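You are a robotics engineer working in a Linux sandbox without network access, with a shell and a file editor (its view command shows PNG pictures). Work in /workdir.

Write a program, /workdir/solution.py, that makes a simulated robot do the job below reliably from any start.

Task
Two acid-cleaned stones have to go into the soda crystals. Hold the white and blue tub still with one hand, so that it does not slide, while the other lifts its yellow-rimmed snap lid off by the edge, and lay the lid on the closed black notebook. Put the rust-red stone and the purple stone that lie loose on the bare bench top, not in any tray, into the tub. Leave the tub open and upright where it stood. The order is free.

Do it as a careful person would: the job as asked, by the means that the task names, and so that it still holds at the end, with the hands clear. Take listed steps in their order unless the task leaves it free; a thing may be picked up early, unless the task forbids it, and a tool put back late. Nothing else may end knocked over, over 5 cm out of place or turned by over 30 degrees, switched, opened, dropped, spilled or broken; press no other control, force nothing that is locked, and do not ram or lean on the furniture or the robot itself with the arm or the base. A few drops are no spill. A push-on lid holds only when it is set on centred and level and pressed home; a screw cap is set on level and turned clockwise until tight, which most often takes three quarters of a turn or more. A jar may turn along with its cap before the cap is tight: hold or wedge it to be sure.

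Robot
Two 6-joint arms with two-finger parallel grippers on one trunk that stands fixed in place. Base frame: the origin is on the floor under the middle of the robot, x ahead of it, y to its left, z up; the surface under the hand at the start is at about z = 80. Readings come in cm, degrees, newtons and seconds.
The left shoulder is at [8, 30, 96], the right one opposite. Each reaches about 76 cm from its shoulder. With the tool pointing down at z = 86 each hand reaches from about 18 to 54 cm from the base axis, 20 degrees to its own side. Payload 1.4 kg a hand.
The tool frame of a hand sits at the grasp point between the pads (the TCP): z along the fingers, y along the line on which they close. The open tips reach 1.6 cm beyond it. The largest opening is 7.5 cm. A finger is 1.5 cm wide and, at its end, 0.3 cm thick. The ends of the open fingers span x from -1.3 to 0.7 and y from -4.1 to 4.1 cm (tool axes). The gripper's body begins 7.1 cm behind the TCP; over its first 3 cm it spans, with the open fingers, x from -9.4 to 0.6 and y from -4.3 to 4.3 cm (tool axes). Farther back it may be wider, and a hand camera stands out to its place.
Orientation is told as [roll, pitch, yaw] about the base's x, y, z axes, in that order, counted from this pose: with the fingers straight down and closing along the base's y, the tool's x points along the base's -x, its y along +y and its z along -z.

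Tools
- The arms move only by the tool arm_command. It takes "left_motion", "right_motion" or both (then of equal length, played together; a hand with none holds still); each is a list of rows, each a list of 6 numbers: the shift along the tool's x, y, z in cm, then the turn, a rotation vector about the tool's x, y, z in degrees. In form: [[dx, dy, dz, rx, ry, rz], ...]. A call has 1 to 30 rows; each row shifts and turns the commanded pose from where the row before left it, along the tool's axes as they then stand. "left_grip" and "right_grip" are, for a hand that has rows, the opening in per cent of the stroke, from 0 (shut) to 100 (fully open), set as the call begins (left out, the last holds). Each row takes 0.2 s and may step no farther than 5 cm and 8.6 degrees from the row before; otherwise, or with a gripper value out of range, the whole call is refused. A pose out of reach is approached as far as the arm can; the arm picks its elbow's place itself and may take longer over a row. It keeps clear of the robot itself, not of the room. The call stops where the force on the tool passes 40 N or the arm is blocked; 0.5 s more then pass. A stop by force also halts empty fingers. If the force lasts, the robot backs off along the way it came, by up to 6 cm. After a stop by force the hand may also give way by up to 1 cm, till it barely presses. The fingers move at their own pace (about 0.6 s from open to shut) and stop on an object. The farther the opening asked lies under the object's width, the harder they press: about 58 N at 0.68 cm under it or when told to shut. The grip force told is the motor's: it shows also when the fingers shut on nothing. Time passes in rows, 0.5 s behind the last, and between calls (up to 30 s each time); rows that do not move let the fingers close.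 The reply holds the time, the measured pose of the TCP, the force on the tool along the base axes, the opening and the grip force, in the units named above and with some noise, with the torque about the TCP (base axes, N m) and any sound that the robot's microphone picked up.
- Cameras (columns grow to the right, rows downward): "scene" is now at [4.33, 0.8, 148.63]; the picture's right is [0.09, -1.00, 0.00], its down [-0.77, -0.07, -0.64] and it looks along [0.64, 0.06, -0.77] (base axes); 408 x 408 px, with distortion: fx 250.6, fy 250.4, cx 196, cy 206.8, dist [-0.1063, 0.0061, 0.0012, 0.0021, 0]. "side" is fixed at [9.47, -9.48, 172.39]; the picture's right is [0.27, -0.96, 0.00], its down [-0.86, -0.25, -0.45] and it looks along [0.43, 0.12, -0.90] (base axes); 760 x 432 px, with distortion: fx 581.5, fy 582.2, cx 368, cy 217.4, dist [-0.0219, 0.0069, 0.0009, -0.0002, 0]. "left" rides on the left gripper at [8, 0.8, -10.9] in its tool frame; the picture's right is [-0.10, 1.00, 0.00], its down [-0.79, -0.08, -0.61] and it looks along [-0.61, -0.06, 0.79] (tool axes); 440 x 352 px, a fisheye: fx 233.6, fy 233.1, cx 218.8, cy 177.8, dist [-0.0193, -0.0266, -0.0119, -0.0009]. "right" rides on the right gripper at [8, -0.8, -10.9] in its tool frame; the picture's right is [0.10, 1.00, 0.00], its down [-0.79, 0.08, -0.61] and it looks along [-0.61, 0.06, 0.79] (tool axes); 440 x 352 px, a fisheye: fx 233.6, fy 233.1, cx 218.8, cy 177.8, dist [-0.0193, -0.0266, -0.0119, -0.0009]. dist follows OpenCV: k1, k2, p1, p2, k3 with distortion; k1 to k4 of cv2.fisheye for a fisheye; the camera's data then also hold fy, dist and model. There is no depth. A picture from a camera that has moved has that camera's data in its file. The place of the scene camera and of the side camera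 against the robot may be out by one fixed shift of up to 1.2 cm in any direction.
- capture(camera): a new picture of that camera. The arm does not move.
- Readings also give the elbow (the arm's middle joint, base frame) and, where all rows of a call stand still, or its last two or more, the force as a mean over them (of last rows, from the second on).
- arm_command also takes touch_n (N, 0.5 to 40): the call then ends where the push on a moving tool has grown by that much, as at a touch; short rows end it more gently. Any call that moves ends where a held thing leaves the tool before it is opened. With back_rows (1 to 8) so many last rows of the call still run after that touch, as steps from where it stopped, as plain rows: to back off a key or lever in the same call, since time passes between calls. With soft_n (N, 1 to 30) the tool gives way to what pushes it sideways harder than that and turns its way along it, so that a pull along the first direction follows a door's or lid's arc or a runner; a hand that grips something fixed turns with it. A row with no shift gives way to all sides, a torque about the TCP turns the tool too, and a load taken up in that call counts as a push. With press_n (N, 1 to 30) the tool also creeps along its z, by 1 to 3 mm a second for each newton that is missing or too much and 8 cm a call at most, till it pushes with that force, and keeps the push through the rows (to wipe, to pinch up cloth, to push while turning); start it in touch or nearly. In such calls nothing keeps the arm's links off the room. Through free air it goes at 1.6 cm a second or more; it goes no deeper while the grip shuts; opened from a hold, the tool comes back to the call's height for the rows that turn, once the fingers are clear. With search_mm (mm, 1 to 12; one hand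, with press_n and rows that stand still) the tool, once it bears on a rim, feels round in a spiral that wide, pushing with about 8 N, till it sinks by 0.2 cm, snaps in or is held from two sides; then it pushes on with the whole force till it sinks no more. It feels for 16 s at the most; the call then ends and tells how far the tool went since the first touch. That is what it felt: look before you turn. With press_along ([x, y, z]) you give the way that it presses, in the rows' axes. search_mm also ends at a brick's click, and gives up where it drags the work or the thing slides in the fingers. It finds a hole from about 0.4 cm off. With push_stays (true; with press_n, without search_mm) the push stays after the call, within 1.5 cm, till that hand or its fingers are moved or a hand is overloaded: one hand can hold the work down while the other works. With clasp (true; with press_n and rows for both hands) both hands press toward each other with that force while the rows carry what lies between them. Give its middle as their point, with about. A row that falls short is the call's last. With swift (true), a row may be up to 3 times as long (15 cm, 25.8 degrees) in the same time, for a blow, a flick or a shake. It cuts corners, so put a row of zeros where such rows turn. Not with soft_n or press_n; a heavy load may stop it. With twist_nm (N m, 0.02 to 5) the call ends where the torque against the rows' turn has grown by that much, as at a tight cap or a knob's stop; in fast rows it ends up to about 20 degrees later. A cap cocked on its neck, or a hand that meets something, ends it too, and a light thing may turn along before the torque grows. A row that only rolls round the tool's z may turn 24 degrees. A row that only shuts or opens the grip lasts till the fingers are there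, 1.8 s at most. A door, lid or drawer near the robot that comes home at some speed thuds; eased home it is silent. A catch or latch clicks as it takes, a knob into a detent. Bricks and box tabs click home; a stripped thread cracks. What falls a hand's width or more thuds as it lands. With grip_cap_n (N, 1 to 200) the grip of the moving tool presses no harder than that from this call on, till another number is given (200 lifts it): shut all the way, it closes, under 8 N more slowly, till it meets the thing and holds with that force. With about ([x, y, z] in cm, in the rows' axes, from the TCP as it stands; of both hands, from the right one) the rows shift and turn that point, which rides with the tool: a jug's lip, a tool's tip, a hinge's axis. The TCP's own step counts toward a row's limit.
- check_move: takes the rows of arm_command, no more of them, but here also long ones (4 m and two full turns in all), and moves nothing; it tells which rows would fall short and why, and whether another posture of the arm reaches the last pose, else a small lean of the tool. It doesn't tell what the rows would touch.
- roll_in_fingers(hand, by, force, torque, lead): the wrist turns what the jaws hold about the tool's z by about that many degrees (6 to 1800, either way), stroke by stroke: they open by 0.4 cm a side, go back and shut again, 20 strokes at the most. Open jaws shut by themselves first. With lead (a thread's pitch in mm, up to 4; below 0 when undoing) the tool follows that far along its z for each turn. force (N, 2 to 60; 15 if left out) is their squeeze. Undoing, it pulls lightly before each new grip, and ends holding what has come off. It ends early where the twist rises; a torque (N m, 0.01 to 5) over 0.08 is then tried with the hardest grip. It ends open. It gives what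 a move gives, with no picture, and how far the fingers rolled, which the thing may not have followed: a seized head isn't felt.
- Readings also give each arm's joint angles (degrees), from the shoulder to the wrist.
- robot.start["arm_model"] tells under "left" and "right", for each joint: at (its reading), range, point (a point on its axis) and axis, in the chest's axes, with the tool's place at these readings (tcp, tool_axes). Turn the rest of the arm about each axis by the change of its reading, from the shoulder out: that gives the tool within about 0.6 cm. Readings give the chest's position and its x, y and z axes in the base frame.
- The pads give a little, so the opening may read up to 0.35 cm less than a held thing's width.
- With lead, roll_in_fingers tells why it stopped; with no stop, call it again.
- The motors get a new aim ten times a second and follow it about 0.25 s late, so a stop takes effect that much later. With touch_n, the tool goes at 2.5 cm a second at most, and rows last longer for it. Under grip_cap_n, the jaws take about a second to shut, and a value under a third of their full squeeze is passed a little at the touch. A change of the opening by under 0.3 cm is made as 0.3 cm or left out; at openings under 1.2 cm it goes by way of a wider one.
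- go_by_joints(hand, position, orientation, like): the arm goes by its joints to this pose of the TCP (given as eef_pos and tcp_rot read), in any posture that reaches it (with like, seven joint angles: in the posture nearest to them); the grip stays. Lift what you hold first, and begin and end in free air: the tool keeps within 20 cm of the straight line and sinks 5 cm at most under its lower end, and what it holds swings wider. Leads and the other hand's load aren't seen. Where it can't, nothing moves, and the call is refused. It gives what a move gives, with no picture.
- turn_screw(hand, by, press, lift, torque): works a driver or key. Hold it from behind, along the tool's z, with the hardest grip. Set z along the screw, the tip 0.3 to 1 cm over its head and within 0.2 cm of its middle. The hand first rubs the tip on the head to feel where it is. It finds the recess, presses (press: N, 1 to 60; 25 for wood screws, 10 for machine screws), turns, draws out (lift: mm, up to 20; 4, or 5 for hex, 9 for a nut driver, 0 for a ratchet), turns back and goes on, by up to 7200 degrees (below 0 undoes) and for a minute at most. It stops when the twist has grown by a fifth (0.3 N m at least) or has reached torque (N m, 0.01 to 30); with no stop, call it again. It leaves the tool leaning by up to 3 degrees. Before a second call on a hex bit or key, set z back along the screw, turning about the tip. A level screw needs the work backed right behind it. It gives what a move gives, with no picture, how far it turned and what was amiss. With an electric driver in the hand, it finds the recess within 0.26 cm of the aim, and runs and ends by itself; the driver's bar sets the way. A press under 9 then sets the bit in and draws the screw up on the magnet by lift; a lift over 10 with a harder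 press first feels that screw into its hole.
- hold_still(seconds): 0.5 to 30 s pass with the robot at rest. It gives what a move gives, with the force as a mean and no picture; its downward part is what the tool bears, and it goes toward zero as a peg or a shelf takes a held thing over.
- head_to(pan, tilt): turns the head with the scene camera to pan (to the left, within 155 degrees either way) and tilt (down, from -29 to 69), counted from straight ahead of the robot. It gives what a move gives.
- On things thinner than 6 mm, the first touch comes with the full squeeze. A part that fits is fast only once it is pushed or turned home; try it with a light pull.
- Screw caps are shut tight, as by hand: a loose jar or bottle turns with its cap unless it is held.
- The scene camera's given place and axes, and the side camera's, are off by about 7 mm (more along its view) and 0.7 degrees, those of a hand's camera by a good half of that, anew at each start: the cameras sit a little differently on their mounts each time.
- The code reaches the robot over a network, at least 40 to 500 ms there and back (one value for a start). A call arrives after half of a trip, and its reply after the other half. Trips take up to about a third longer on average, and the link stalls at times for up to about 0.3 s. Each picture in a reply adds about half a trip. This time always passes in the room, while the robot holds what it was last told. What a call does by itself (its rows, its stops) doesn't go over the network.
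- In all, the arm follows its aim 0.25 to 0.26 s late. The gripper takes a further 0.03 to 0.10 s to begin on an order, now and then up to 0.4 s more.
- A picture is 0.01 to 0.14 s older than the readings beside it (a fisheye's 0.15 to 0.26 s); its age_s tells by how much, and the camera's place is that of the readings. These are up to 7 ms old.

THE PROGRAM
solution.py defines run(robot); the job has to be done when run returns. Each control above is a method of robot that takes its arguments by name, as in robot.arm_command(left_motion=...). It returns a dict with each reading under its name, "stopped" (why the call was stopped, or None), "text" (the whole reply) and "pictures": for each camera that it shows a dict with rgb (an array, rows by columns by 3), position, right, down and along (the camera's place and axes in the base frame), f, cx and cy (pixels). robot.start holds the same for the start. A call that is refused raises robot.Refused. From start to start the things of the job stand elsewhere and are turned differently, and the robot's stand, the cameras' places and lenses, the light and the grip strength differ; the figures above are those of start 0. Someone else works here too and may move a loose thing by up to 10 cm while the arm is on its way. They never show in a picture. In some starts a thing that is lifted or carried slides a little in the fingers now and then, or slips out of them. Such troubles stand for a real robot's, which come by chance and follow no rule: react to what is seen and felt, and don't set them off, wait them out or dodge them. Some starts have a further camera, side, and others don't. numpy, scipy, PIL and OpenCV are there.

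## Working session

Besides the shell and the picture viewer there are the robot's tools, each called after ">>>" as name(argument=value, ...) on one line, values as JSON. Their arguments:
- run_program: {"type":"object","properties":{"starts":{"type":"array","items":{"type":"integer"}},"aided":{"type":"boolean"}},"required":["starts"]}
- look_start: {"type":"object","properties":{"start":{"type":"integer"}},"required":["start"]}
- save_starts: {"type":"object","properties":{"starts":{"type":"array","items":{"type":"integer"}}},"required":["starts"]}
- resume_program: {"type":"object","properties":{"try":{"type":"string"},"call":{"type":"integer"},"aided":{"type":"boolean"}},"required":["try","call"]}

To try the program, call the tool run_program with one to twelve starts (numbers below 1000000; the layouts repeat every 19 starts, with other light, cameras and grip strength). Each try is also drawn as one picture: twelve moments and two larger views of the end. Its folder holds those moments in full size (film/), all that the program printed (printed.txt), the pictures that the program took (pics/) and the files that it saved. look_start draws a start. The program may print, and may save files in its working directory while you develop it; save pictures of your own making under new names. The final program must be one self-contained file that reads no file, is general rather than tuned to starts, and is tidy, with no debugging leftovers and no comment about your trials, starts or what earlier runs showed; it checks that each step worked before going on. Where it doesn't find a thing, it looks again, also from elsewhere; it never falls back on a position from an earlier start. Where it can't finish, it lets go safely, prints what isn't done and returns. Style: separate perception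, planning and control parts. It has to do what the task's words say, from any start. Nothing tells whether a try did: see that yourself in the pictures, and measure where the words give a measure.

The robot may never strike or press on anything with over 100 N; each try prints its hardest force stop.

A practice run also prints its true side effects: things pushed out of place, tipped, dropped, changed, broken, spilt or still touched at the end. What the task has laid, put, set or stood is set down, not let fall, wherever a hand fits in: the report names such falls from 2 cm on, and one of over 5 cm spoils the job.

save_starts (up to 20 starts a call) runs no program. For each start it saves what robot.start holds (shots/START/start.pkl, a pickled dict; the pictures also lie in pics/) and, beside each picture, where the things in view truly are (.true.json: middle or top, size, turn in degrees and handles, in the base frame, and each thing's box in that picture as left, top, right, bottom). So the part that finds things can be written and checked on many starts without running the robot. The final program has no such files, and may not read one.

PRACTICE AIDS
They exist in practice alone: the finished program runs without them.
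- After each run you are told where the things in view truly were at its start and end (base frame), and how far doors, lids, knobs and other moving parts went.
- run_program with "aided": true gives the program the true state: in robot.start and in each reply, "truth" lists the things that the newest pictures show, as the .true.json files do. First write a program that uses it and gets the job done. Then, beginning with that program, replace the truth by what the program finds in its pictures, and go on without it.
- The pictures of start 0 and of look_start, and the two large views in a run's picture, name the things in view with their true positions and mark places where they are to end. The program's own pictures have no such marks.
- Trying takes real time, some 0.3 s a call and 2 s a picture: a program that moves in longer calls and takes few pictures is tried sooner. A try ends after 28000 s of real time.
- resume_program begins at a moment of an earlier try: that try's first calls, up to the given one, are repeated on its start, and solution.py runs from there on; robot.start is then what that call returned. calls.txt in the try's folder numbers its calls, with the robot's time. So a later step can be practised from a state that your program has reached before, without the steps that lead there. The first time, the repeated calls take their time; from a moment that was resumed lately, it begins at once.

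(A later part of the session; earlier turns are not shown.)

>>> run_program(starts=[236,237,238,239,240,241,242,243,244,245,246,247], aided=false)

```text
start 236: the program ran to its end; ended at 241 s after 178 calls; force stops 0; side effects: none; picture: runs/062_start236/film.png
truly, at the start (base frame, cm): soda crystals tub middle [49.1, 3.1, 85.4], turned -16.0 degrees; field-found jasper middle [47.5, -15.0, 81.4], turned 105.0 degrees; field-found fluorite middle [68.7, -11.7, 81.4], turned 174.0 degrees; notebook middle [52.0, 35.0, 80.6], turned -90.0 degrees; lid middle [49.1, 3.1, 90.6], turned -16.0 degrees; microfibre cloth middle [53.1, -55.1, 80.3], its own corners [[36.5, -38.1, 80.3], [36.3, -70.5, 80.4], [68.6, -71.3, 80.3], [68.8, -39.0, 80.5]], 100% lying open; green stilbite note middle [71.2, 28.4, 80.8], its own corners [[69.0, 31.4, 80.8], [68.9, 25.6, 80.8], [74.1, 26.7, 80.8], [73.8, 30.5, 80.8]], 100% lying open; peach stilbite on basalt middle [71.8, 28.2, 82.0], turned -90.0 degrees; red agate geode middle [71.5, 35.5, 81.9], turned -90.0 degrees; small bismuth bar middle [70.3, 19.9, 81.2], turned -90.0 degrees; nail brush middle [71.0, -41.0, 81.7], turned -80.0 degrees; green bismuth note middle [72.4, 22.0, 80.8], its own corners [[70.1, 24.3, 80.9], [69.6, 20.1, 80.8], [74.8, 19.3, 80.8], [74.6, 24.8, 80.8]], 100% lying open; narrow geode half middle [72.6, 38.2, 81.7], turned -90.0 degrees; bismuth crystal middle [72.2, 20.6, 81.6], turned -90.0 degrees; dark blue dyed geode half middle [71.1, 44.9, 81.7], turned -90.0 degrees; big amethyst cluster middle [71.2, 12.7, 82.9], turned -90.0 degrees
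truly, at the end (base frame, cm): soda crystals tub middle [49.3, 2.7, 85.4], turned -15.0 degrees; field-found jasper middle [49.9, 3.3, 82.5], turned 117.0 degrees; field-found fluorite middle [52.3, 4.2, 83.6], turned 131.0 degrees; lid middle [51.8, 34.2, 81.8], turned 7.0 degrees; notebook middle [51.9, 35.0, 80.6], turned -90.0 degrees; microfibre cloth middle [53.1, -55.1, 80.3], its own corners [[36.5, -38.1, 80.3], [36.3, -70.5, 80.4], [68.6, -71.3, 80.3], [68.8, -39.0, 80.5]], 100% lying open; nail brush middle [71.0, -41.0, 81.7], turned -80.0 degrees; red agate geode middle [71.5, 35.5, 81.9], turned -90.0 degrees; dark blue dyed geode half middle [71.1, 44.9, 81.7], turned -90.0 degrees; narrow geode half middle [72.6, 38.2, 81.7], turned -90.0 degrees; peach stilbite on basalt middle [71.8, 28.2, 82.0], turned -90.0 degrees; green stilbite note middle [71.2, 28.4, 80.8], its own corners [[69.0, 31.4, 80.8], [68.9, 25.6, 80.8], [74.1, 26.7, 80.8], [73.8, 30.5, 80.8]], 100% lying open; pink geodes note middle [72.5, 45.3, 80.8], its own corners [[69.6, 47.6, 80.8], [70.4, 42.7, 80.8], [74.7, 42.7, 80.8], [75.5, 47.6, 80.8]], 100% lying open; teal dyed geode half middle [73.7, 47.2, 81.7], turned -90.0 degrees; small grey geode half middle [75.4, 41.9, 81.6], turned -90.0 degrees; small bismuth bar middle [70.3, 19.9, 81.2], turned -90.0 degrees
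Done.

start 237: the program ran to its end; ended at 289 s after 211 calls; force stops 0; side effects: none; picture: runs/062_start237/film.png
truly, at the start (base frame, cm): soda crystals tub middle [45.1, 21.9, 85.4], turned 98.0 degrees; field-found jasper middle [54.9, 7.0, 81.4], turned 76.0 degrees; field-found fluorite middle [62.6, -11.4, 81.4], turned 26.0 degrees; lid middle [45.1, 21.9, 90.6], turned 98.0 degrees; notebook middle [52.0, 40.0, 80.6], turned -90.0 degrees; microfibre cloth middle [53.1, -50.1, 80.3], its own corners [[36.5, -33.1, 80.3], [36.3, -65.5, 80.4], [68.6, -66.3, 80.3], [68.8, -34.0, 80.5]], 100% lying open; nail brush middle [71.0, -36.0, 81.7], turned -80.0 degrees; steel pin magnet middle [74.0, -14.0, 81.3], turned -90.0 degrees; green stilbite note middle [71.2, 33.4, 80.8], its own corners [[69.0, 36.4, 80.8], [68.9, 30.6, 80.8], [74.1, 31.7, 80.8], [73.8, 35.5, 80.8]], 100% lying open; peach stilbite on basalt middle [71.8, 33.2, 82.0], turned -90.0 degrees; green bismuth note middle [72.4, 27.0, 80.8], its own corners [[70.1, 29.3, 80.9], [69.6, 25.1, 80.8], [74.8, 24.3, 80.8], [74.6, 29.8, 80.8]], 100% lying open; bismuth crystal middle [72.2, 25.6, 81.6], turned -90.0 degrees; red agate geode middle [71.5, 40.5, 81.9], turned -90.0 degrees; big amethyst cluster middle [71.2, 17.7, 82.9], turned -90.0 degrees; narrow geode half middle [72.6, 43.2, 81.7], turned -90.0 degrees
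truly, at the end (base frame, cm): soda crystals tub middle [45.4, 21.4, 85.4], turned 97.0 degrees; field-found jasper middle [45.7, 20.9, 82.9], turned 79.0 degrees; field-found fluorite middle [43.0, 23.5, 82.7], turned 35.0 degrees; lid middle [51.4, 39.3, 81.8], turned 118.0 degrees; notebook middle [52.0, 40.0, 80.6], turned -90.0 degrees; microfibre cloth middle [53.1, -50.1, 80.3], its own corners [[36.5, -33.1, 80.3], [36.3, -65.5, 80.4], [68.6, -66.3, 80.3], [68.8, -34.0, 80.5]], 100% lying open; nail brush middle [71.0, -36.0, 81.7], turned -80.0 degrees; red agate geode middle [71.5, 40.5, 81.9], turned -90.0 degrees; peach stilbite on basalt middle [71.8, 33.2, 82.0], turned -90.0 degrees; green stilbite note middle [71.2, 33.4, 80.8], its own corners [[69.0, 36.4, 80.8], [68.9, 30.6, 80.8], [74.1, 31.7, 80.8], [73.8, 35.5, 80.8]], 100% lying open; narrow geode half middle [72.6, 43.2, 81.7], turned -90.0 degrees; dark blue dyed geode half middle [71.1, 49.9, 81.7], turned -90.0 degrees; bismuth crystal middle [72.2, 25.6, 81.6], turned -90.0 degrees; green bismuth note middle [72.4, 27.0, 80.8], its own corners [[70.1, 29.3, 80.9], [69.6, 25.1, 80.8], [74.8, 24.3, 80.8], [74.6, 29.8, 80.8]], 100% lying open; big amethyst cluster middle [71.2, 17.7, 82.9], turned -90.0 degrees; pink geodes note middle [72.5, 50.3, 80.8], its own corners [[69.6, 52.6, 80.8], [70.4, 47.7, 80.8], [74.7, 47.7, 80.8], [75.5, 52.6, 80.8]], 100% lying open
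Done.

start 238: the program ran to its end; ended at 341 s after 244 calls; force stops 0; side effects: none; picture: runs/062_start238/film.png
truly, at the start (base frame, cm): soda crystals tub middle [50.5, 13.0, 85.4], turned 133.0 degrees; field-found jasper middle [55.6, -19.7, 81.4], turned -109.0 degrees; field-found fluorite middle [54.9, -7.2, 81.4], turned 121.0 degrees; notebook middle [52.0, 30.0, 80.6], turned -90.0 degrees; lid middle [50.5, 13.0, 90.6], turned 133.0 degrees; red agate geode middle [71.5, 30.5, 81.9], turned -90.0 degrees; green stilbite note middle [71.2, 23.4, 80.8], its own corners [[69.0, 26.4, 80.8], [68.9, 20.6, 80.8], [74.1, 21.7, 80.8], [73.8, 25.5, 80.8]], 100% lying open; dark blue dyed geode half middle [71.1, 39.9, 81.7], turned -90.0 degrees; peach stilbite on basalt middle [71.8, 23.2, 82.0], turned -90.0 degrees; narrow geode half middle [72.6, 33.2, 81.7], turned -90.0 degrees; microfibre cloth middle [53.1, -60.1, 80.3], its own corners [[36.5, -43.1, 80.3], [36.3, -75.5, 80.4], [68.6, -76.3, 80.3], [68.8, -44.0, 80.5]], 100% lying open; steel pin magnet middle [74.0, -24.0, 81.3], turned -90.0 degrees; pink geodes note middle [72.5, 40.3, 80.8], its own corners [[69.6, 42.6, 80.8], [70.4, 37.7, 80.8], [74.7, 37.7, 80.8], [75.5, 42.6, 80.8]], 100% lying open; nail brush middle [71.0, -46.0, 81.7], turned -80.0 degrees; green bismuth note middle [72.4, 17.0, 80.8], its own corners [[70.1, 19.3, 80.9], [69.6, 15.1, 80.8], [74.8, 14.3, 80.8], [74.6, 19.8, 80.8]], 100% lying open; bismuth crystal middle [72.2, 15.6, 81.6], turned -90.0 degrees
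truly, at the end (base frame, cm): soda crystals tub middle [51.0, 12.5, 85.4], turned 130.0 degrees; field-found jasper middle [53.4, 13.7, 83.5], turned -32.0 degrees; field-found fluorite middle [50.6, 12.8, 82.7], turned 139.0 degrees; lid middle [51.5, 29.4, 81.8], turned 156.0 degrees; notebook middle [51.9, 30.1, 80.6], turned -90.0 degrees; nail brush middle [71.0, -46.0, 81.7], turned -80.0 degrees; microfibre cloth middle [53.1, -60.1, 80.3], its own corners [[36.5, -43.1, 80.3], [36.3, -75.5, 80.4], [68.6, -76.3, 80.3], [68.8, -44.0, 80.5]], 100% lying open; dark blue dyed geode half middle [71.1, 39.9, 81.7], turned -90.0 degrees; red agate geode middle [71.5, 30.5, 81.9], turned -90.0 degrees; narrow geode half middle [72.6, 33.2, 81.7], turned -90.0 degrees; round desert rose middle [70.5, 51.0, 82.7], turned -90.0 degrees; pink geodes note middle [72.5, 40.3, 80.8], its own corners [[69.6, 42.6, 80.8], [70.4, 37.7, 80.8], [74.7, 37.7, 80.8], [75.5, 42.6, 80.8]], 100% lying open; teal dyed geode half middle [73.7, 42.2, 81.7], turned -90.0 degrees; steel pin magnet middle [74.0, -24.0, 81.3], turned -90.0 degrees
Looking again, as the right hand has lost the rust-red stone.
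Done.

start 239: the program ran to its end; ended at 257 s after 172 calls; force stops 0; side effects: none; picture: runs/062_start239/film.png
truly, at the start (base frame, cm): soda crystals tub middle [43.7, 12.3, 85.4], turned 16.0 degrees; field-found jasper middle [48.4, -4.9, 81.4], turned 146.0 degrees; field-found fluorite middle [61.6, 9.1, 81.4], turned 29.0 degrees; notebook middle [52.0, 40.0, 80.6], turned -90.0 degrees; lid middle [43.7, 12.3, 90.6], turned 16.0 degrees; microfibre cloth middle [53.1, -50.1, 80.3], its own corners [[36.5, -33.1, 80.3], [36.3, -65.5, 80.4], [68.6, -66.3, 80.3], [68.8, -34.0, 80.5]], 100% lying open; small bismuth bar middle [70.3, 24.9, 81.2], turned -90.0 degrees; nail brush middle [71.0, -36.0, 81.7], turned -80.0 degrees; green stilbite note middle [71.2, 33.4, 80.8], its own corners [[69.0, 36.4, 80.8], [68.9, 30.6, 80.8], [74.1, 31.7, 80.8], [73.8, 35.5, 80.8]], 100% lying open; peach stilbite on basalt middle [71.8, 33.2, 82.0], turned -90.0 degrees; green bismuth note middle [72.4, 27.0, 80.8], its own corners [[70.1, 29.3, 80.9], [69.6, 25.1, 80.8], [74.8, 24.3, 80.8], [74.6, 29.8, 80.8]], 100% lying open; bismuth crystal middle [72.2, 25.6, 81.6], turned -90.0 degrees; red agate geode middle [71.5, 40.5, 81.9], turned -90.0 degrees; big amethyst cluster middle [71.2, 17.7, 82.9], turned -90.0 degrees; narrow geode half middle [72.6, 43.2, 81.7], turned -90.0 degrees; alabaster slab middle [75.9, 27.0, 81.4], turned -90.0 degrees
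truly, at the end (base frame, cm): soda crystals tub middle [44.3, 11.6, 85.4], turned 9.0 degrees; field-found jasper middle [44.6, 10.9, 82.9], turned 165.0 degrees; field-found fluorite middle [43.0, 14.7, 82.8], turned 38.0 degrees; lid middle [51.7, 39.2, 81.8], turned 33.0 degrees; notebook middle [52.0, 40.0, 80.6], turned -90.0 degrees; microfibre cloth middle [53.1, -50.1, 80.3], its own corners [[36.5, -33.1, 80.3], [36.3, -65.5, 80.4], [68.6, -66.3, 80.3], [68.8, -34.0, 80.5]], 100% lying open; nail brush middle [71.0, -36.0, 81.7], turned -80.0 degrees; red agate geode middle [71.5, 40.5, 81.9], turned -90.0 degrees; peach stilbite on basalt middle [71.8, 33.2, 82.0], turned -90.0 degrees; green stilbite note middle [71.2, 33.4, 80.8], its own corners [[69.0, 36.4, 80.8], [68.9, 30.6, 80.8], [74.1, 31.7, 80.8], [73.8, 35.5, 80.8]], 100% lying open; narrow geode half middle [72.6, 43.2, 81.7], turned -90.0 degrees; small bismuth bar middle [70.3, 24.9, 81.2], turned -90.0 degrees; dark blue dyed geode half middle [71.1, 49.9, 81.7], turned -90.0 degrees; bismuth crystal middle [72.2, 25.6, 81.6], turned -90.0 degrees; green bismuth note middle [72.4, 27.0, 80.8], its own corners [[70.1, 29.3, 80.9], [69.6, 25.1, 80.8], [74.8, 24.3, 80.8], [74.6, 29.8, 80.8]], 100% lying open; big amethyst cluster middle [71.2, 17.7, 82.9], turned -90.0 degrees
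Done.

start 240: the program ran to its end; ended at 299 s after 188 calls; force stops 0; side effects: none; picture: runs/062_start240/film.png
truly, at the start (base frame, cm): soda crystals tub middle [44.1, 16.7, 85.4], turned 76.0 degrees; field-found jasper middle [37.5, -9.1, 81.4], turned -104.0 degrees; field-found fluorite middle [52.9, -5.7, 81.4], turned 117.0 degrees; notebook middle [47.0, 35.0, 80.6], turned -90.0 degrees; lid middle [44.1, 16.7, 90.6], turned 76.0 degrees; microfibre cloth middle [48.1, -55.1, 80.3], its own corners [[31.5, -38.1, 80.3], [31.3, -70.5, 80.4], [63.6, -71.3, 80.3], [63.8, -39.0, 80.5]], 100% lying open; green stilbite note middle [66.2, 28.4, 80.8], its own corners [[64.0, 31.4, 80.8], [63.9, 25.6, 80.8], [69.1, 26.7, 80.8], [68.8, 30.5, 80.8]], 100% lying open; peach stilbite on basalt middle [66.8, 28.2, 82.0], turned -90.0 degrees; red agate geode middle [66.5, 35.5, 81.9], turned -90.0 degrees; small bismuth bar middle [65.3, 19.9, 81.2], turned -90.0 degrees; nail brush middle [66.0, -41.0, 81.7], turned -80.0 degrees; green bismuth note middle [67.4, 22.0, 80.8], its own corners [[65.1, 24.3, 80.9], [64.6, 20.1, 80.8], [69.8, 19.3, 80.8], [69.6, 24.8, 80.8]], 100% lying open; narrow geode half middle [67.6, 38.2, 81.7], turned -90.0 degrees; bismuth crystal middle [67.2, 20.6, 81.6], turned -90.0 degrees; dark blue dyed geode half middle [66.1, 44.9, 81.7], turned -90.0 degrees; steel pin magnet middle [69.0, -19.0, 81.3], turned -90.0 degrees
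truly, at the end (base frame, cm): soda crystals tub middle [44.3, 16.3, 85.4], turned 75.0 degrees; field-found jasper middle [44.4, 16.7, 82.8], turned -59.0 degrees; field-found fluorite middle [41.8, 13.9, 82.7], turned 136.0 degrees; lid middle [46.6, 34.4, 81.8], turned 99.0 degrees; nail brush middle [66.0, -41.0, 81.7], turned -80.0 degrees; notebook middle [47.0, 35.0, 80.6], turned -90.0 degrees; microfibre cloth middle [48.1, -55.1, 80.3], its own corners [[31.5, -38.1, 80.3], [31.3, -70.5, 80.4], [63.6, -71.3, 80.3], [63.8, -39.0, 80.5]], 100% lying open; steel pin magnet middle [69.0, -19.0, 81.3], turned -90.0 degrees; red agate geode middle [66.5, 35.5, 81.9], turned -90.0 degrees; dark blue dyed geode half middle [66.1, 44.9, 81.7], turned -90.0 degrees; narrow geode half middle [67.6, 38.2, 81.7], turned -90.0 degrees; peach stilbite on basalt middle [66.8, 28.2, 82.0], turned -90.0 degrees; green stilbite note middle [66.2, 28.4, 80.8], its own corners [[64.0, 31.4, 80.8], [63.9, 25.6, 80.8], [69.1, 26.7, 80.8], [68.8, 30.5, 80.8]], 100% lying open; pink geodes note middle [67.5, 45.3, 80.8], its own corners [[64.6, 47.6, 80.8], [65.4, 42.7, 80.8], [69.7, 42.7, 80.8], [70.5, 47.6, 80.8]], 100% lying open; teal dyed geode half middle [68.7, 47.2, 81.7], turned -90.0 degrees; small grey geode half middle [70.4, 41.9, 81.6], turned -90.0 degrees
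Done.

start 241: the program ran to its end; ended at 282 s after 203 calls; force stops 0; side effects: none; picture: runs/062_start241/film.png
truly, at the start (base frame, cm): soda crystals tub middle [46.9, -0.1, 85.4], turned -171.0 degrees; field-found jasper middle [58.6, -0.6, 81.4], turned 86.0 degrees; field-found fluorite middle [67.3, -2.0, 81.4], turned -122.0 degrees; notebook middle [52.0, 35.0, 80.6], turned -90.0 degrees; microfibre cloth middle [53.1, -55.1, 80.3], its own corners [[36.5, -38.1, 80.3], [36.3, -70.5, 80.4], [68.6, -71.3, 80.3], [68.8, -39.0, 80.5]], 100% lying open; lid middle [46.9, -0.1, 90.6], turned -171.0 degrees; green stilbite note middle [71.2, 28.4, 80.8], its own corners [[69.0, 31.4, 80.8], [68.9, 25.6, 80.8], [74.1, 26.7, 80.8], [73.8, 30.5, 80.8]], 100% lying open; peach stilbite on basalt middle [71.8, 28.2, 82.0], turned -90.0 degrees; red agate geode middle [71.5, 35.5, 81.9], turned -90.0 degrees; small bismuth bar middle [70.3, 19.9, 81.2], turned -90.0 degrees; nail brush middle [71.0, -41.0, 81.7], turned -80.0 degrees; green bismuth note middle [72.4, 22.0, 80.8], its own corners [[70.1, 24.3, 80.9], [69.6, 20.1, 80.8], [74.8, 19.3, 80.8], [74.6, 24.8, 80.8]], 100% lying open; narrow geode half middle [72.6, 38.2, 81.7], turned -90.0 degrees; bismuth crystal middle [72.2, 20.6, 81.6], turned -90.0 degrees; dark blue dyed geode half middle [71.1, 44.9, 81.7], turned -90.0 degrees; big amethyst cluster middle [71.2, 12.7, 82.9], turned -90.0 degrees
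truly, at the end (base frame, cm): soda crystals tub middle [45.9, -1.3, 85.4], turned -173.0 degrees; field-found jasper middle [42.9, -0.7, 83.4], turned 93.0 degrees; field-found fluorite middle [45.9, -1.5, 82.6], turned -117.0 degrees; lid middle [51.6, 34.1, 81.8], turned -148.0 degrees; notebook middle [52.0, 35.0, 80.6], turned -90.0 degrees; microfibre cloth middle [53.1, -55.1, 80.3], its own corners [[36.5, -38.1, 80.3], [36.3, -70.5, 80.4], [68.6, -71.3, 80.3], [68.8, -39.0, 80.5]], 100% lying open; nail brush middle [71.0, -41.0, 81.7], turned -80.0 degrees; red agate geode middle [71.5, 35.5, 81.9], turned -90.0 degrees; dark blue dyed geode half middle [71.1, 44.9, 81.7], turned -90.0 degrees; narrow geode half middle [72.6, 38.2, 81.7], turned -90.0 degrees; peach stilbite on basalt middle [71.8, 28.2, 82.0], turned -90.0 degrees; green stilbite note middle [71.2, 28.4, 80.8], its own corners [[69.0, 31.4, 80.8], [68.9, 25.6, 80.8], [74.1, 26.7, 80.8], [73.8, 30.5, 80.8]], 100% lying open; pink geodes note middle [72.5, 45.3, 80.8], its own corners [[69.6, 47.6, 80.8], [70.4, 42.7, 80.8], [74.7, 42.7, 80.8], [75.5, 47.6, 80.8]], 100% lying open; teal dyed geode half middle [73.7, 47.2, 81.7], turned -90.0 degrees; small grey geode half middle [75.4, 41.9, 81.6], turned -90.0 degrees; small bismuth bar middle [70.3, 19.9, 81.2], turned -90.0 degrees
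Looking again, as the rust-red stone isn't where it was seen.
Looking again, as the rust-red stone isn't where it was seen.
Done.

start 242: the program ran to its end; ended at 253 s after 188 calls; force stops 0; side effects: none; picture: runs/062_start242/film.png
truly, at the start (base frame, cm): soda crystals tub middle [43.0, 12.3, 85.4], turned -30.0 degrees; field-found jasper middle [56.7, -13.6, 81.4], turned -64.0 degrees; field-found fluorite middle [55.1, -1.2, 81.4], turned 47.0 degrees; notebook middle [52.0, 35.0, 80.6], turned -90.0 degrees; lid middle [43.0, 12.3, 90.6], turned -30.0 degrees; microfibre cloth middle [53.1, -55.1, 80.3], its own corners [[36.5, -38.1, 80.3], [36.3, -70.5, 80.4], [68.6, -71.3, 80.3], [68.8, -39.0, 80.5]], 100% lying open; green stilbite note middle [71.2, 28.4, 80.8], its own corners [[69.0, 31.4, 80.8], [68.9, 25.6, 80.8], [74.1, 26.7, 80.8], [73.8, 30.5, 80.8]], 100% lying open; peach stilbite on basalt middle [71.8, 28.2, 82.0], turned -90.0 degrees; red agate geode middle [71.5, 35.5, 81.9], turned -90.0 degrees; nail brush middle [71.0, -41.0, 81.7], turned -80.0 degrees; green bismuth note middle [72.4, 22.0, 80.8], its own corners [[70.1, 24.3, 80.9], [69.6, 20.1, 80.8], [74.8, 19.3, 80.8], [74.6, 24.8, 80.8]], 100% lying open; narrow geode half middle [72.6, 38.2, 81.7], turned -90.0 degrees; bismuth crystal middle [72.2, 20.6, 81.6], turned -90.0 degrees; dark blue dyed geode half middle [71.1, 44.9, 81.7], turned -90.0 degrees; big amethyst cluster middle [71.2, 12.7, 82.9], turned -90.0 degrees; pink geodes note middle [72.5, 45.3, 80.8], its own corners [[69.6, 47.6, 80.8], [70.4, 42.7, 80.8], [74.7, 42.7, 80.8], [75.5, 47.6, 80.8]], 100% lying open
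truly, at the end (base frame, cm): soda crystals tub middle [43.4, 11.7, 85.4], turned -31.0 degrees; field-found jasper middle [43.0, 12.3, 82.8], turned -31.0 degrees; field-found fluorite middle [45.5, 9.5, 83.1], turned 31.0 degrees; lid middle [52.3, 34.3, 81.8], turned -12.0 degrees; notebook middle [52.0, 35.0, 80.6], turned -90.0 degrees; red agate geode middle [71.5, 35.5, 81.9], turned -90.0 degrees; dark blue dyed geode half middle [71.1, 44.9, 81.7], turned -90.0 degrees; narrow geode half middle [72.6, 38.2, 81.7], turned -90.0 degrees; peach stilbite on basalt middle [71.8, 28.2, 82.0], turned -90.0 degrees; microfibre cloth middle [53.1, -55.1, 80.3], its own corners [[36.5, -38.1, 80.3], [36.3, -70.5, 80.4], [68.6, -71.3, 80.3], [68.8, -39.0, 80.5]], 100% lying open; green stilbite note middle [71.2, 28.4, 80.8], its own corners [[69.0, 31.4, 80.8], [68.9, 25.6, 80.8], [74.1, 26.7, 80.8], [73.8, 30.5, 80.8]], 100% lying open; nail brush middle [71.0, -41.0, 81.7], turned -80.0 degrees; pink geodes note middle [72.5, 45.3, 80.8], its own corners [[69.6, 47.6, 80.8], [70.4, 42.7, 80.8], [74.7, 42.7, 80.8], [75.5, 47.6, 80.8]], 100% lying open; teal dyed geode half middle [73.7, 47.2, 81.7], turned -90.0 degrees; small grey geode half middle [75.4, 41.9, 81.6], turned -90.0 degrees; wide pink geode half middle [77.2, 38.1, 82.2], turned -90.0 degrees
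Done.

start 243: the program ran to its end; ended at 294 s after 207 calls; force stops 0; side effects: none; picture: runs/062_start243/film.png
truly, at the start (base frame, cm): soda crystals tub middle [55.7, 6.6, 85.4], turned -178.0 degrees; field-found jasper middle [58.2, -5.6, 81.4], turned 172.0 degrees; field-found fluorite middle [62.9, -13.7, 81.4], turned -168.0 degrees; notebook middle [52.0, 30.0, 80.6], turned -90.0 degrees; lid middle [55.7, 6.6, 90.6], turned -178.0 degrees; red agate geode middle [71.5, 30.5, 81.9], turned -90.0 degrees; green stilbite note middle [71.2, 23.4, 80.8], its own corners [[69.0, 26.4, 80.8], [68.9, 20.6, 80.8], [74.1, 21.7, 80.8], [73.8, 25.5, 80.8]], 100% lying open; peach stilbite on basalt middle [71.8, 23.2, 82.0], turned -90.0 degrees; microfibre cloth middle [53.1, -60.1, 80.3], its own corners [[36.5, -43.1, 80.3], [36.3, -75.5, 80.4], [68.6, -76.3, 80.3], [68.8, -44.0, 80.5]], 100% lying open; narrow geode half middle [72.6, 33.2, 81.7], turned -90.0 degrees; small bismuth bar middle [70.3, 14.9, 81.2], turned -90.0 degrees; pink geodes note middle [72.5, 40.3, 80.8], its own corners [[69.6, 42.6, 80.8], [70.4, 37.7, 80.8], [74.7, 37.7, 80.8], [75.5, 42.6, 80.8]], 100% lying open; nail brush middle [71.0, -46.0, 81.7], turned -80.0 degrees; steel pin magnet middle [74.0, -24.0, 81.3], turned -90.0 degrees; green bismuth note middle [72.4, 17.0, 80.8], its own corners [[70.1, 19.3, 80.9], [69.6, 15.1, 80.8], [74.8, 14.3, 80.8], [74.6, 19.8, 80.8]], 100% lying open; bismuth crystal middle [72.2, 15.6, 81.6], turned -90.0 degrees
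truly, at the end (base frame, cm): soda crystals tub middle [55.9, 6.1, 85.4], turned -178.0 degrees; field-found jasper middle [57.8, 5.6, 82.7], turned 134.0 degrees; field-found fluorite middle [56.9, 3.1, 83.4], turned -154.0 degrees; lid middle [52.0, 29.5, 81.8], turned -151.0 degrees; notebook middle [51.9, 30.1, 80.6], turned -90.0 degrees; nail brush middle [71.0, -46.0, 81.7], turned -80.0 degrees; microfibre cloth middle [53.1, -60.1, 80.3], its own corners [[36.5, -43.1, 80.3], [36.3, -75.5, 80.4], [68.6, -76.3, 80.3], [68.8, -44.0, 80.5]], 100% lying open; teal dyed geode half middle [73.7, 42.2, 81.7], turned -90.0 degrees; peach stilbite on basalt middle [71.8, 23.2, 82.0], turned -90.0 degrees; small grey geode half middle [75.4, 36.9, 81.6], turned -90.0 degrees; green stilbite note middle [71.2, 23.4, 80.8], its own corners [[69.0, 26.4, 80.8], [68.9, 20.6, 80.8], [74.1, 21.7, 80.8], [73.8, 25.5, 80.8]], 100% lying open; steel pin magnet middle [74.0, -24.0, 81.3], turned -90.0 degrees; gypsum fan middle [73.3, 49.5, 82.3], turned -90.0 degrees; small gypsum fan middle [74.2, 46.5, 82.0], turned -90.0 degrees; wide pink geode half middle [77.2, 33.1, 82.2], turned -90.0 degrees
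Done.

start 244: the program ran to its end; ended at 235 s after 178 calls; force stops 0; side effects: none; picture: runs/062_start244/film.png
truly, at the start (base frame, cm): soda crystals tub middle [43.9, 0.2, 85.4], turned 39.0 degrees; field-found jasper middle [48.9, -12.2, 81.4], turned -157.0 degrees; field-found fluorite middle [62.3, -3.4, 81.4], turned 168.0 degrees; notebook middle [47.0, 30.0, 80.6], turned -90.0 degrees; red agate geode middle [66.5, 30.5, 81.9], turned -90.0 degrees; green stilbite note middle [66.2, 23.4, 80.8], its own corners [[64.0, 26.4, 80.8], [63.9, 20.6, 80.8], [69.1, 21.7, 80.8], [68.8, 25.5, 80.8]], 100% lying open; peach stilbite on basalt middle [66.8, 23.2, 82.0], turned -90.0 degrees; dark blue dyed geode half middle [66.1, 39.9, 81.7], turned -90.0 degrees; narrow geode half middle [67.6, 33.2, 81.7], turned -90.0 degrees; lid middle [43.9, 0.2, 90.6], turned 39.0 degrees; small bismuth bar middle [65.3, 14.9, 81.2], turned -90.0 degrees; pink geodes note middle [67.5, 40.3, 80.8], its own corners [[64.6, 42.6, 80.8], [65.4, 37.7, 80.8], [69.7, 37.7, 80.8], [70.5, 42.6, 80.8]], 100% lying open; steel pin magnet middle [69.0, -24.0, 81.3], turned -90.0 degrees; green bismuth note middle [67.4, 17.0, 80.8], its own corners [[65.1, 19.3, 80.9], [64.6, 15.1, 80.8], [69.8, 14.3, 80.8], [69.6, 19.8, 80.8]], 100% lying open; nail brush middle [66.0, -46.0, 81.7], turned -80.0 degrees; bismuth crystal middle [67.2, 15.6, 81.6], turned -90.0 degrees
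truly, at the end (base frame, cm): soda crystals tub middle [44.5, -0.1, 85.4], turned 35.0 degrees; field-found jasper middle [46.3, 0.7, 82.8], turned -152.0 degrees; field-found fluorite middle [44.8, 3.2, 83.4], turned 138.0 degrees; lid middle [47.3, 28.8, 81.8], turned 58.0 degrees; notebook middle [46.9, 30.1, 80.6], turned -90.0 degrees; nail brush middle [66.0, -46.0, 81.7], turned -80.0 degrees; dark blue dyed geode half middle [66.1, 39.9, 81.7], turned -90.0 degrees; red agate geode middle [66.5, 30.5, 81.9], turned -90.0 degrees; narrow geode half middle [67.6, 33.2, 81.7], turned -90.0 degrees; steel pin magnet middle [69.0, -24.0, 81.3], turned -90.0 degrees; teal dyed geode half middle [68.7, 42.2, 81.7], turned -90.0 degrees; pink geodes note middle [67.5, 40.3, 80.8], its own corners [[64.6, 42.6, 80.8], [65.4, 37.7, 80.8], [69.7, 37.7, 80.8], [70.5, 42.6, 80.8]], 100% lying open; round desert rose middle [65.5, 51.0, 82.7], turned -90.0 degrees; microfibre cloth middle [48.1, -60.1, 80.3], its own corners [[31.5, -43.1, 80.3], [31.3, -75.5, 80.4], [63.6, -76.3, 80.3], [63.8, -44.0, 80.5]], 100% lying open; small grey geode half middle [70.4, 36.9, 81.6], turned -90.0 degrees; peach stilbite on basalt middle [66.8, 23.2, 82.0], turned -90.0 degrees
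Done.

start 245: the program ran to its end; ended at 1020 s after 843 calls; force stops 0; side effects: field fluorite on the floor; picture: runs/062_start245/film.png
truly, at the start (base frame, cm): soda crystals tub middle [42.3, 13.0, 85.4], turned 176.0 degrees; field-found jasper middle [46.5, -10.2, 81.4], turned -144.0 degrees; field-found fluorite middle [64.1, -12.4, 81.4], turned 164.0 degrees; notebook middle [52.0, 35.0, 80.6], turned -90.0 degrees; lid middle [42.3, 13.0, 90.6], turned 176.0 degrees; microfibre cloth middle [53.1, -55.1, 80.3], its own corners [[36.5, -38.1, 80.3], [36.3, -70.5, 80.4], [68.6, -71.3, 80.3], [68.8, -39.0, 80.5]], 100% lying open; green stilbite note middle [71.2, 28.4, 80.8], its own corners [[69.0, 31.4, 80.8], [68.9, 25.6, 80.8], [74.1, 26.7, 80.8], [73.8, 30.5, 80.8]], 100% lying open; peach stilbite on basalt middle [71.8, 28.2, 82.0], turned -90.0 degrees; red agate geode middle [71.5, 35.5, 81.9], turned -90.0 degrees; nail brush middle [71.0, -41.0, 81.7], turned -80.0 degrees; green bismuth note middle [72.4, 22.0, 80.8], its own corners [[70.1, 24.3, 80.9], [69.6, 20.1, 80.8], [74.8, 19.3, 80.8], [74.6, 24.8, 80.8]], 100% lying open; narrow geode half middle [72.6, 38.2, 81.7], turned -90.0 degrees; bismuth crystal middle [72.2, 20.6, 81.6], turned -90.0 degrees; dark blue dyed geode half middle [71.1, 44.9, 81.7], turned -90.0 degrees; big amethyst cluster middle [71.2, 12.7, 82.9], turned -90.0 degrees; pink geodes note middle [72.5, 45.3, 80.8], its own corners [[69.6, 47.6, 80.8], [70.4, 42.7, 80.8], [74.7, 42.7, 80.8], [75.5, 47.6, 80.8]], 100% lying open
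truly, at the end (base frame, cm): soda crystals tub middle [42.6, 12.7, 85.4], turned 173.0 degrees; field-found jasper middle [43.3, 12.2, 82.7], turned -132.0 degrees; field-found fluorite middle [74.3, 34.1, 1.3], turned -156.0 degrees; lid middle [52.0, 34.4, 81.8], turned -165.0 degrees; notebook middle [52.0, 35.0, 80.6], turned -90.0 degrees; red agate geode middle [71.5, 35.5, 81.9], turned -90.0 degrees; dark blue dyed geode half middle [71.1, 44.9, 81.7], turned -90.0 degrees; narrow geode half middle [72.6, 38.2, 81.7], turned -90.0 degrees; peach stilbite on basalt middle [71.8, 28.2, 82.0], turned -90.0 degrees; microfibre cloth middle [53.1, -55.1, 80.3], its own corners [[36.5, -38.1, 80.3], [36.3, -70.5, 80.4], [68.6, -71.3, 80.3], [68.8, -39.0, 80.5]], 100% lying open; green stilbite note middle [71.2, 28.4, 80.8], its own corners [[69.0, 31.4, 80.8], [68.9, 25.6, 80.8], [74.1, 26.7, 80.8], [73.8, 30.5, 80.8]], 100% lying open; nail brush middle [71.0, -41.0, 81.7], turned -80.0 degrees; pink geodes note middle [72.5, 45.3, 80.8], its own corners [[69.6, 47.6, 80.8], [70.4, 42.7, 80.8], [74.7, 42.7, 80.8], [75.5, 47.6, 80.8]], 100% lying open; teal dyed geode half middle [73.7, 47.2, 81.7], turned -90.0 degrees; small grey geode half middle [75.4, 41.9, 81.6], turned -90.0 degrees; wide pink geode half middle [77.2, 38.1, 82.2], turned -90.0 degrees
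Looking again, as the right arm stopped in row 5 (right hand): the held thing left the tool; the commanded pose is now the measured one.
Looking again, as no stone is found on the bench.
Looking again, as no stone is found on the bench.
Looking again, as no stone is found on the bench.
Looking again, as no stone is found on the bench.
Looking again, as no stone is found on the bench.
Looking again, as no stone is found on the bench.
Looking again, as no stone is found on the bench.
Looking again, as no stone is found on the bench.
Looking again, as no stone is found on the bench.
Looking again, as no stone is found on the bench.
Looking again, as no stone is found on the bench.
Looking again, as no stone is found on the bench.
Looking again, as no stone is found on the bench.
Looking again, as no stone is found on the bench.
Looking again, as no stone is found on the bench.
Looking again, as no stone is found on the bench.
Looking again, as no stone is found on the bench.
Looking again, as no stone is found on the bench.
Looking again, as no stone is found on the bench.
Looking again, as no stone is found on the bench.
Looking again, as no stone is found on the bench.
Not done: the purple stone isn't in the tub.

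start 246: the program ran to its end; ended at 239 s after 173 calls; force stops 0; side effects: none; picture: runs/062_start246/film.png
truly, at the start (base frame, cm): soda crystals tub middle [56.3, 14.1, 85.4], turned 68.0 degrees; field-found jasper middle [54.2, 0.4, 81.4], turned 60.0 degrees; field-found fluorite middle [62.7, -3.9, 81.4], turned -20.0 degrees; notebook middle [52.0, 40.0, 80.6], turned -90.0 degrees; lid middle [56.3, 14.1, 90.6], turned 68.0 degrees; microfibre cloth middle [53.1, -50.1, 80.3], its own corners [[36.5, -33.1, 80.3], [36.3, -65.5, 80.4], [68.6, -66.3, 80.3], [68.8, -34.0, 80.5]], 100% lying open; nail brush middle [71.0, -36.0, 81.7], turned -80.0 degrees; green stilbite note middle [71.2, 33.4, 80.8], its own corners [[69.0, 36.4, 80.8], [68.9, 30.6, 80.8], [74.1, 31.7, 80.8], [73.8, 35.5, 80.8]], 100% lying open; peach stilbite on basalt middle [71.8, 33.2, 82.0], turned -90.0 degrees; green bismuth note middle [72.4, 27.0, 80.8], its own corners [[70.1, 29.3, 80.9], [69.6, 25.1, 80.8], [74.8, 24.3, 80.8], [74.6, 29.8, 80.8]], 100% lying open; bismuth crystal middle [72.2, 25.6, 81.6], turned -90.0 degrees; red agate geode middle [71.5, 40.5, 81.9], turned -90.0 degrees; big amethyst cluster middle [71.2, 17.7, 82.9], turned -90.0 degrees; narrow geode half middle [72.6, 43.2, 81.7], turned -90.0 degrees; alabaster slab middle [75.9, 27.0, 81.4], turned -90.0 degrees; long dark amethyst middle [75.5, 20.9, 82.4], turned -90.0 degrees
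truly, at the end (base frame, cm): soda crystals tub middle [56.6, 13.6, 85.4], turned 68.0 degrees; field-found jasper middle [57.1, 13.4, 82.9], turned 44.0 degrees; field-found fluorite middle [58.2, 10.6, 83.2], turned 34.0 degrees; lid middle [51.7, 39.5, 81.8], turned 115.0 degrees; notebook middle [51.8, 40.1, 80.6], turned -90.0 degrees; microfibre cloth middle [53.1, -50.1, 80.3], its own corners [[36.5, -33.1, 80.3], [36.3, -65.5, 80.4], [68.6, -66.3, 80.3], [68.8, -34.0, 80.5]], 100% lying open; peach stilbite on basalt middle [71.8, 33.2, 82.0], turned -90.0 degrees; red agate geode middle [71.5, 40.5, 81.9], turned -90.0 degrees; nail brush middle [71.0, -36.0, 81.7], turned -80.0 degrees; green stilbite note middle [71.2, 33.4, 80.8], its own corners [[69.0, 36.4, 80.8], [68.9, 30.6, 80.8], [74.1, 31.7, 80.8], [73.8, 35.5, 80.8]], 100% lying open; narrow geode half middle [72.6, 43.2, 81.7], turned -90.0 degrees; dark blue dyed geode half middle [71.1, 49.9, 81.7], turned -90.0 degrees; bismuth crystal middle [72.2, 25.6, 81.6], turned -90.0 degrees; green bismuth note middle [72.4, 27.0, 80.8], its own corners [[70.1, 29.3, 80.9], [69.6, 25.1, 80.8], [74.8, 24.3, 80.8], [74.6, 29.8, 80.8]], 100% lying open; big amethyst cluster middle [71.2, 17.7, 82.9], turned -90.0 degrees
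Done.

start 247: the program ran to its end; ended at 295 s after 173 calls; force stops 0; side effects: none; picture: runs/062_start247/film.png
truly, at the start (base frame, cm): soda crystals tub middle [44.2, 16.5, 85.4], turned 25.0 degrees; field-found jasper middle [51.2, 4.4, 81.4], turned -169.0 degrees; field-found fluorite middle [54.9, -4.7, 81.4], turned 132.0 degrees; lid middle [44.2, 16.5, 90.6], turned 25.0 degrees; notebook middle [47.0, 40.0, 80.6], turned -90.0 degrees; microfibre cloth middle [48.1, -50.1, 80.3], its own corners [[31.5, -33.1, 80.3], [31.3, -65.5, 80.4], [63.6, -66.3, 80.3], [63.8, -34.0, 80.5]], 100% lying open; nail brush middle [66.0, -36.0, 81.7], turned -80.0 degrees; green stilbite note middle [66.2, 33.4, 80.8], its own corners [[64.0, 36.4, 80.8], [63.9, 30.6, 80.8], [69.1, 31.7, 80.8], [68.8, 35.5, 80.8]], 100% lying open; peach stilbite on basalt middle [66.8, 33.2, 82.0], turned -90.0 degrees; green bismuth note middle [67.4, 27.0, 80.8], its own corners [[65.1, 29.3, 80.9], [64.6, 25.1, 80.8], [69.8, 24.3, 80.8], [69.6, 29.8, 80.8]], 100% lying open; bismuth crystal middle [67.2, 25.6, 81.6], turned -90.0 degrees; red agate geode middle [66.5, 40.5, 81.9], turned -90.0 degrees; big amethyst cluster middle [66.2, 17.7, 82.9], turned -90.0 degrees; narrow geode half middle [67.6, 43.2, 81.7], turned -90.0 degrees; alabaster slab middle [70.9, 27.0, 81.4], turned -90.0 degrees; long dark amethyst middle [70.5, 20.9, 82.4], turned -90.0 degrees
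truly, at the end (base frame, cm): soda crystals tub middle [44.6, 15.6, 85.4], turned 17.0 degrees; field-found jasper middle [45.8, 12.8, 83.4], turned 168.0 degrees; field-found fluorite middle [45.0, 15.6, 82.7], turned 149.0 degrees; lid middle [46.9, 39.3, 81.8], turned 47.0 degrees; notebook middle [47.0, 40.0, 80.6], turned -90.0 degrees; microfibre cloth middle [48.1, -50.1, 80.3], its own corners [[31.5, -33.1, 80.3], [31.3, -65.5, 80.4], [63.6, -66.3, 80.3], [63.8, -34.0, 80.5]], 100% lying open; nail brush middle [66.0, -36.0, 81.7], turned -80.0 degrees; peach stilbite on basalt middle [66.8, 33.2, 82.0], turned -90.0 degrees; red agate geode middle [66.5, 40.5, 81.9], turned -90.0 degrees; green stilbite note middle [66.2, 33.4, 80.8], its own corners [[64.0, 36.4, 80.8], [63.9, 30.6, 80.8], [69.1, 31.7, 80.8], [68.8, 35.5, 80.8]], 100% lying open; narrow geode half middle [67.6, 43.2, 81.7], turned -90.0 degrees; bismuth crystal middle [67.2, 25.6, 81.6], turned -90.0 degrees; green bismuth note middle [67.4, 27.0, 80.8], its own corners [[65.1, 29.3, 80.9], [64.6, 25.1, 80.8], [69.8, 24.3, 80.8], [69.6, 29.8, 80.8]], 100% lying open; dark blue dyed geode half middle [66.1, 49.9, 81.7], turned -90.0 degrees; wide pink geode half middle [72.2, 43.1, 82.2], turned -90.0 degrees; big amethyst cluster middle [66.2, 17.7, 82.9], turned -90.0 degrees
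Done.
```

View /workdir/runs/062_start245/film.png

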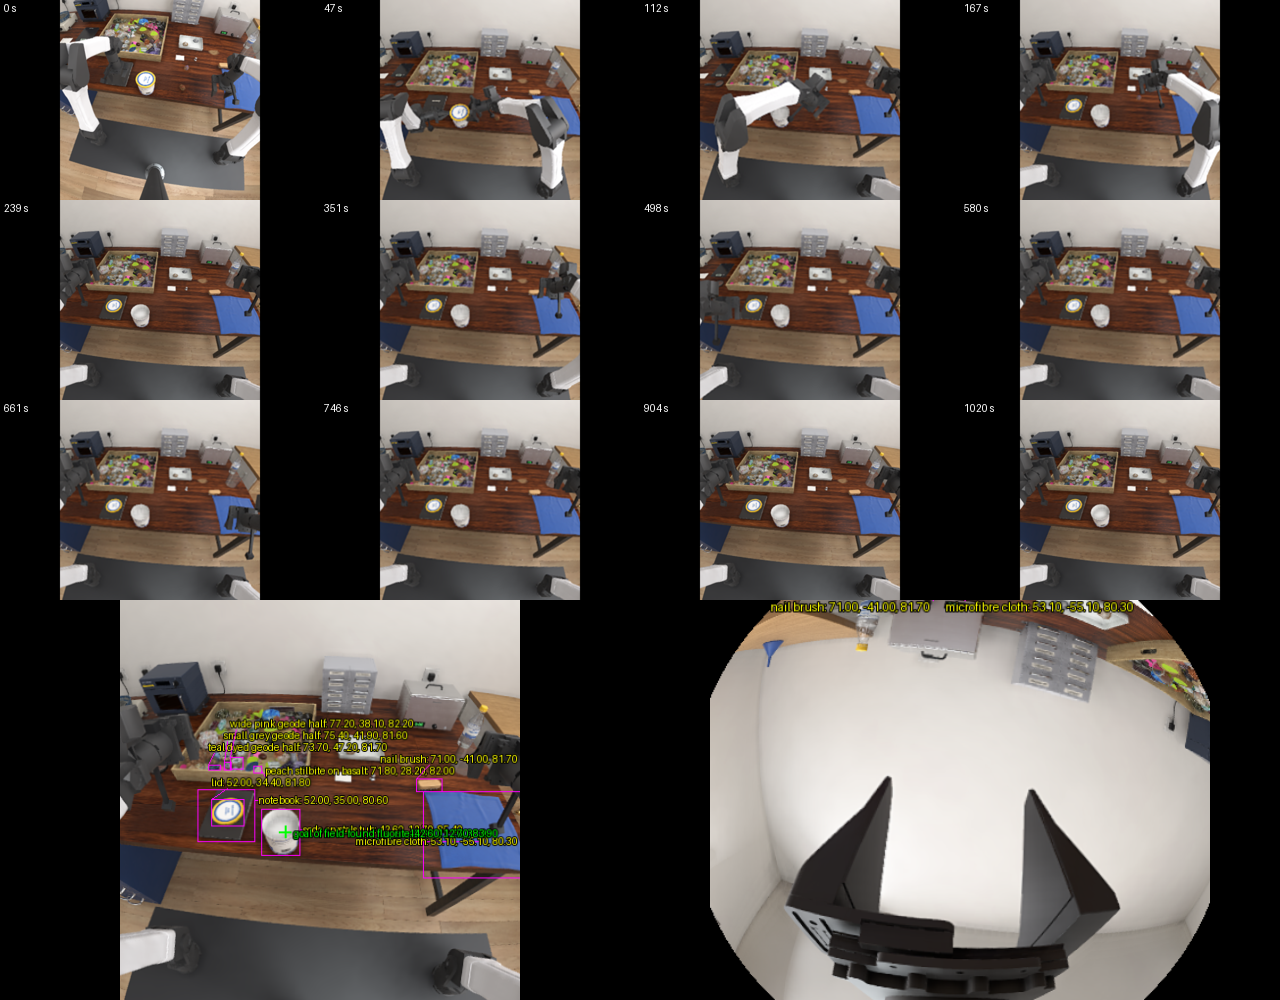

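```bash
cd /workdir/runs/062_start245 && ls && ls film && ls pics | head -60 && sed -n 100,200p calls.txt | cut -c1-260
```

```text
calls.txt
film
film.png
pics
printed.txt
solution.py
00_0s.png
01_47s.png
02_112s.png
03_167s.png
04_239s.png
05_351s.png
06_498s.png
07_580s.png
08_661s.png
09_746s.png
10_904s.png
11_1020s.png
000_left.json
000_left.png
000_right.json
000_right.png
000_scene.json
000_scene.png
000_side.json
000_side.png
007_left.json
007_left.png
014_right.json
014_right.png
016_scene.json
016_scene.png
021_left.json
021_left.png
023_right.json
023_right.png
026_right.json
026_right.png
030_right.json
030_right.png
033_right.json
033_right.png
037_left.json
037_left.png
040_left.json
040_left.png
043_left.json
043_left.png
048_left.json
048_left.png
052_left.json
052_left.png
061_left.json
061_left.png
065_left.json
065_left.png
068_left.json
068_left.png
074_right.json
074_right.png
081_left.json
081_left.png
084_left.json
084_left.png
100_scene.json
100_scene.png
102_scene.json
102_scene.png
106_left.json
106_left.png
110_left.json
110_left.png
130_left.json
130_left.png
134_left.json
134_left.png
141_left.json
141_left.png
100 125.0 s arm_command
101 126.0 s arm_command
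102 126.8 s arm_command
103 127.6 s arm_command
104 129.5 s arm_command
105 131.5 s arm_command
106 132.9 s arm_command
107 134.6 s arm_command
108 137.5 s arm_command
109 138.2 s arm_command
110 138.3 s capture
111 140.4 s arm_command
112 141.2 s arm_command
113 141.2 s capture
114 144.8 s arm_command
115 146.6 s arm_command
116 148.3 s arm_command
117 151.7 s arm_command
118 152.5 s arm_command
119 152.5 s capture
120 153.9 s arm_command
121 154.7 s arm_command
122 157.3 s arm_command
123 158.3 s head_to
124 158.4 s capture
125 164.1 s arm_command
126 164.9 s arm_command
127 164.9 s capture
128 167.3 s arm_command
129 169.1 s arm_command
130 169.8 s arm_command
131 169.9 s capture
132 171.4 s arm_command
133 172.4 s arm_command
134 173.4 s arm_command
135 174.3 s arm_command
136 175.3 s arm_command
137 176.3 s arm_command
138 177.2 s arm_command
139 178.2 s arm_command
140 179.1 s arm_command
141 180.5 s arm_command
142 182.0 s arm_command
143 182.7 s arm_command
144 183.5 s arm_command
145 185.5 s arm_command
146 187.4 s arm_command
147 188.8 s arm_command
148 190.6 s arm_command
149 192.7 s arm_command
150 198.7 s arm_command
151 199.8 s head_to
152 199.8 s capture
153 202.7 s arm_command
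154 203.5 s arm_command
155 203.5 s capture
156 206.0 s arm_command
157 208.5 s arm_command
158 209.3 s arm_command
159 209.3 s capture
160 211.4 s arm_command
161 212.1 s arm_command
162 212.2 s capture
163 214.7 s arm_command
164 217.3 s arm_command
165 218.0 s arm_command
166 218.1 s capture
167 220.1 s arm_command
168 220.8 s arm_command
169 220.9 s capture
170 223.7 s arm_command
171 224.4 s arm_command
172 224.5 s capture
173 226.5 s arm_command
174 227.3 s arm_command
175 227.3 s capture
176 229.5 s arm_command
177 231.5 s arm_command
178 232.3 s arm_command
179 232.3 s capture
180 234.3 s arm_command
181 235.1 s arm_command
182 235.1 s capture
183 237.5 s arm_command
184 238.5 s head_to
185 238.6 s capture
186 241.4 s arm_command
187 242.1 s arm_command
188 242.2 s capture
189 244.5 s arm_command
190 247.1 s arm_command
191 247.9 s arm_command
192 247.9 s capture
193 250.0 s arm_command
194 250.7 s arm_command
195 250.8 s capture
196 253.3 s arm_command
197 255.8 s arm_command
198 256.6 s arm_command
199 256.6 s capture
200 258.6 s arm_command
```

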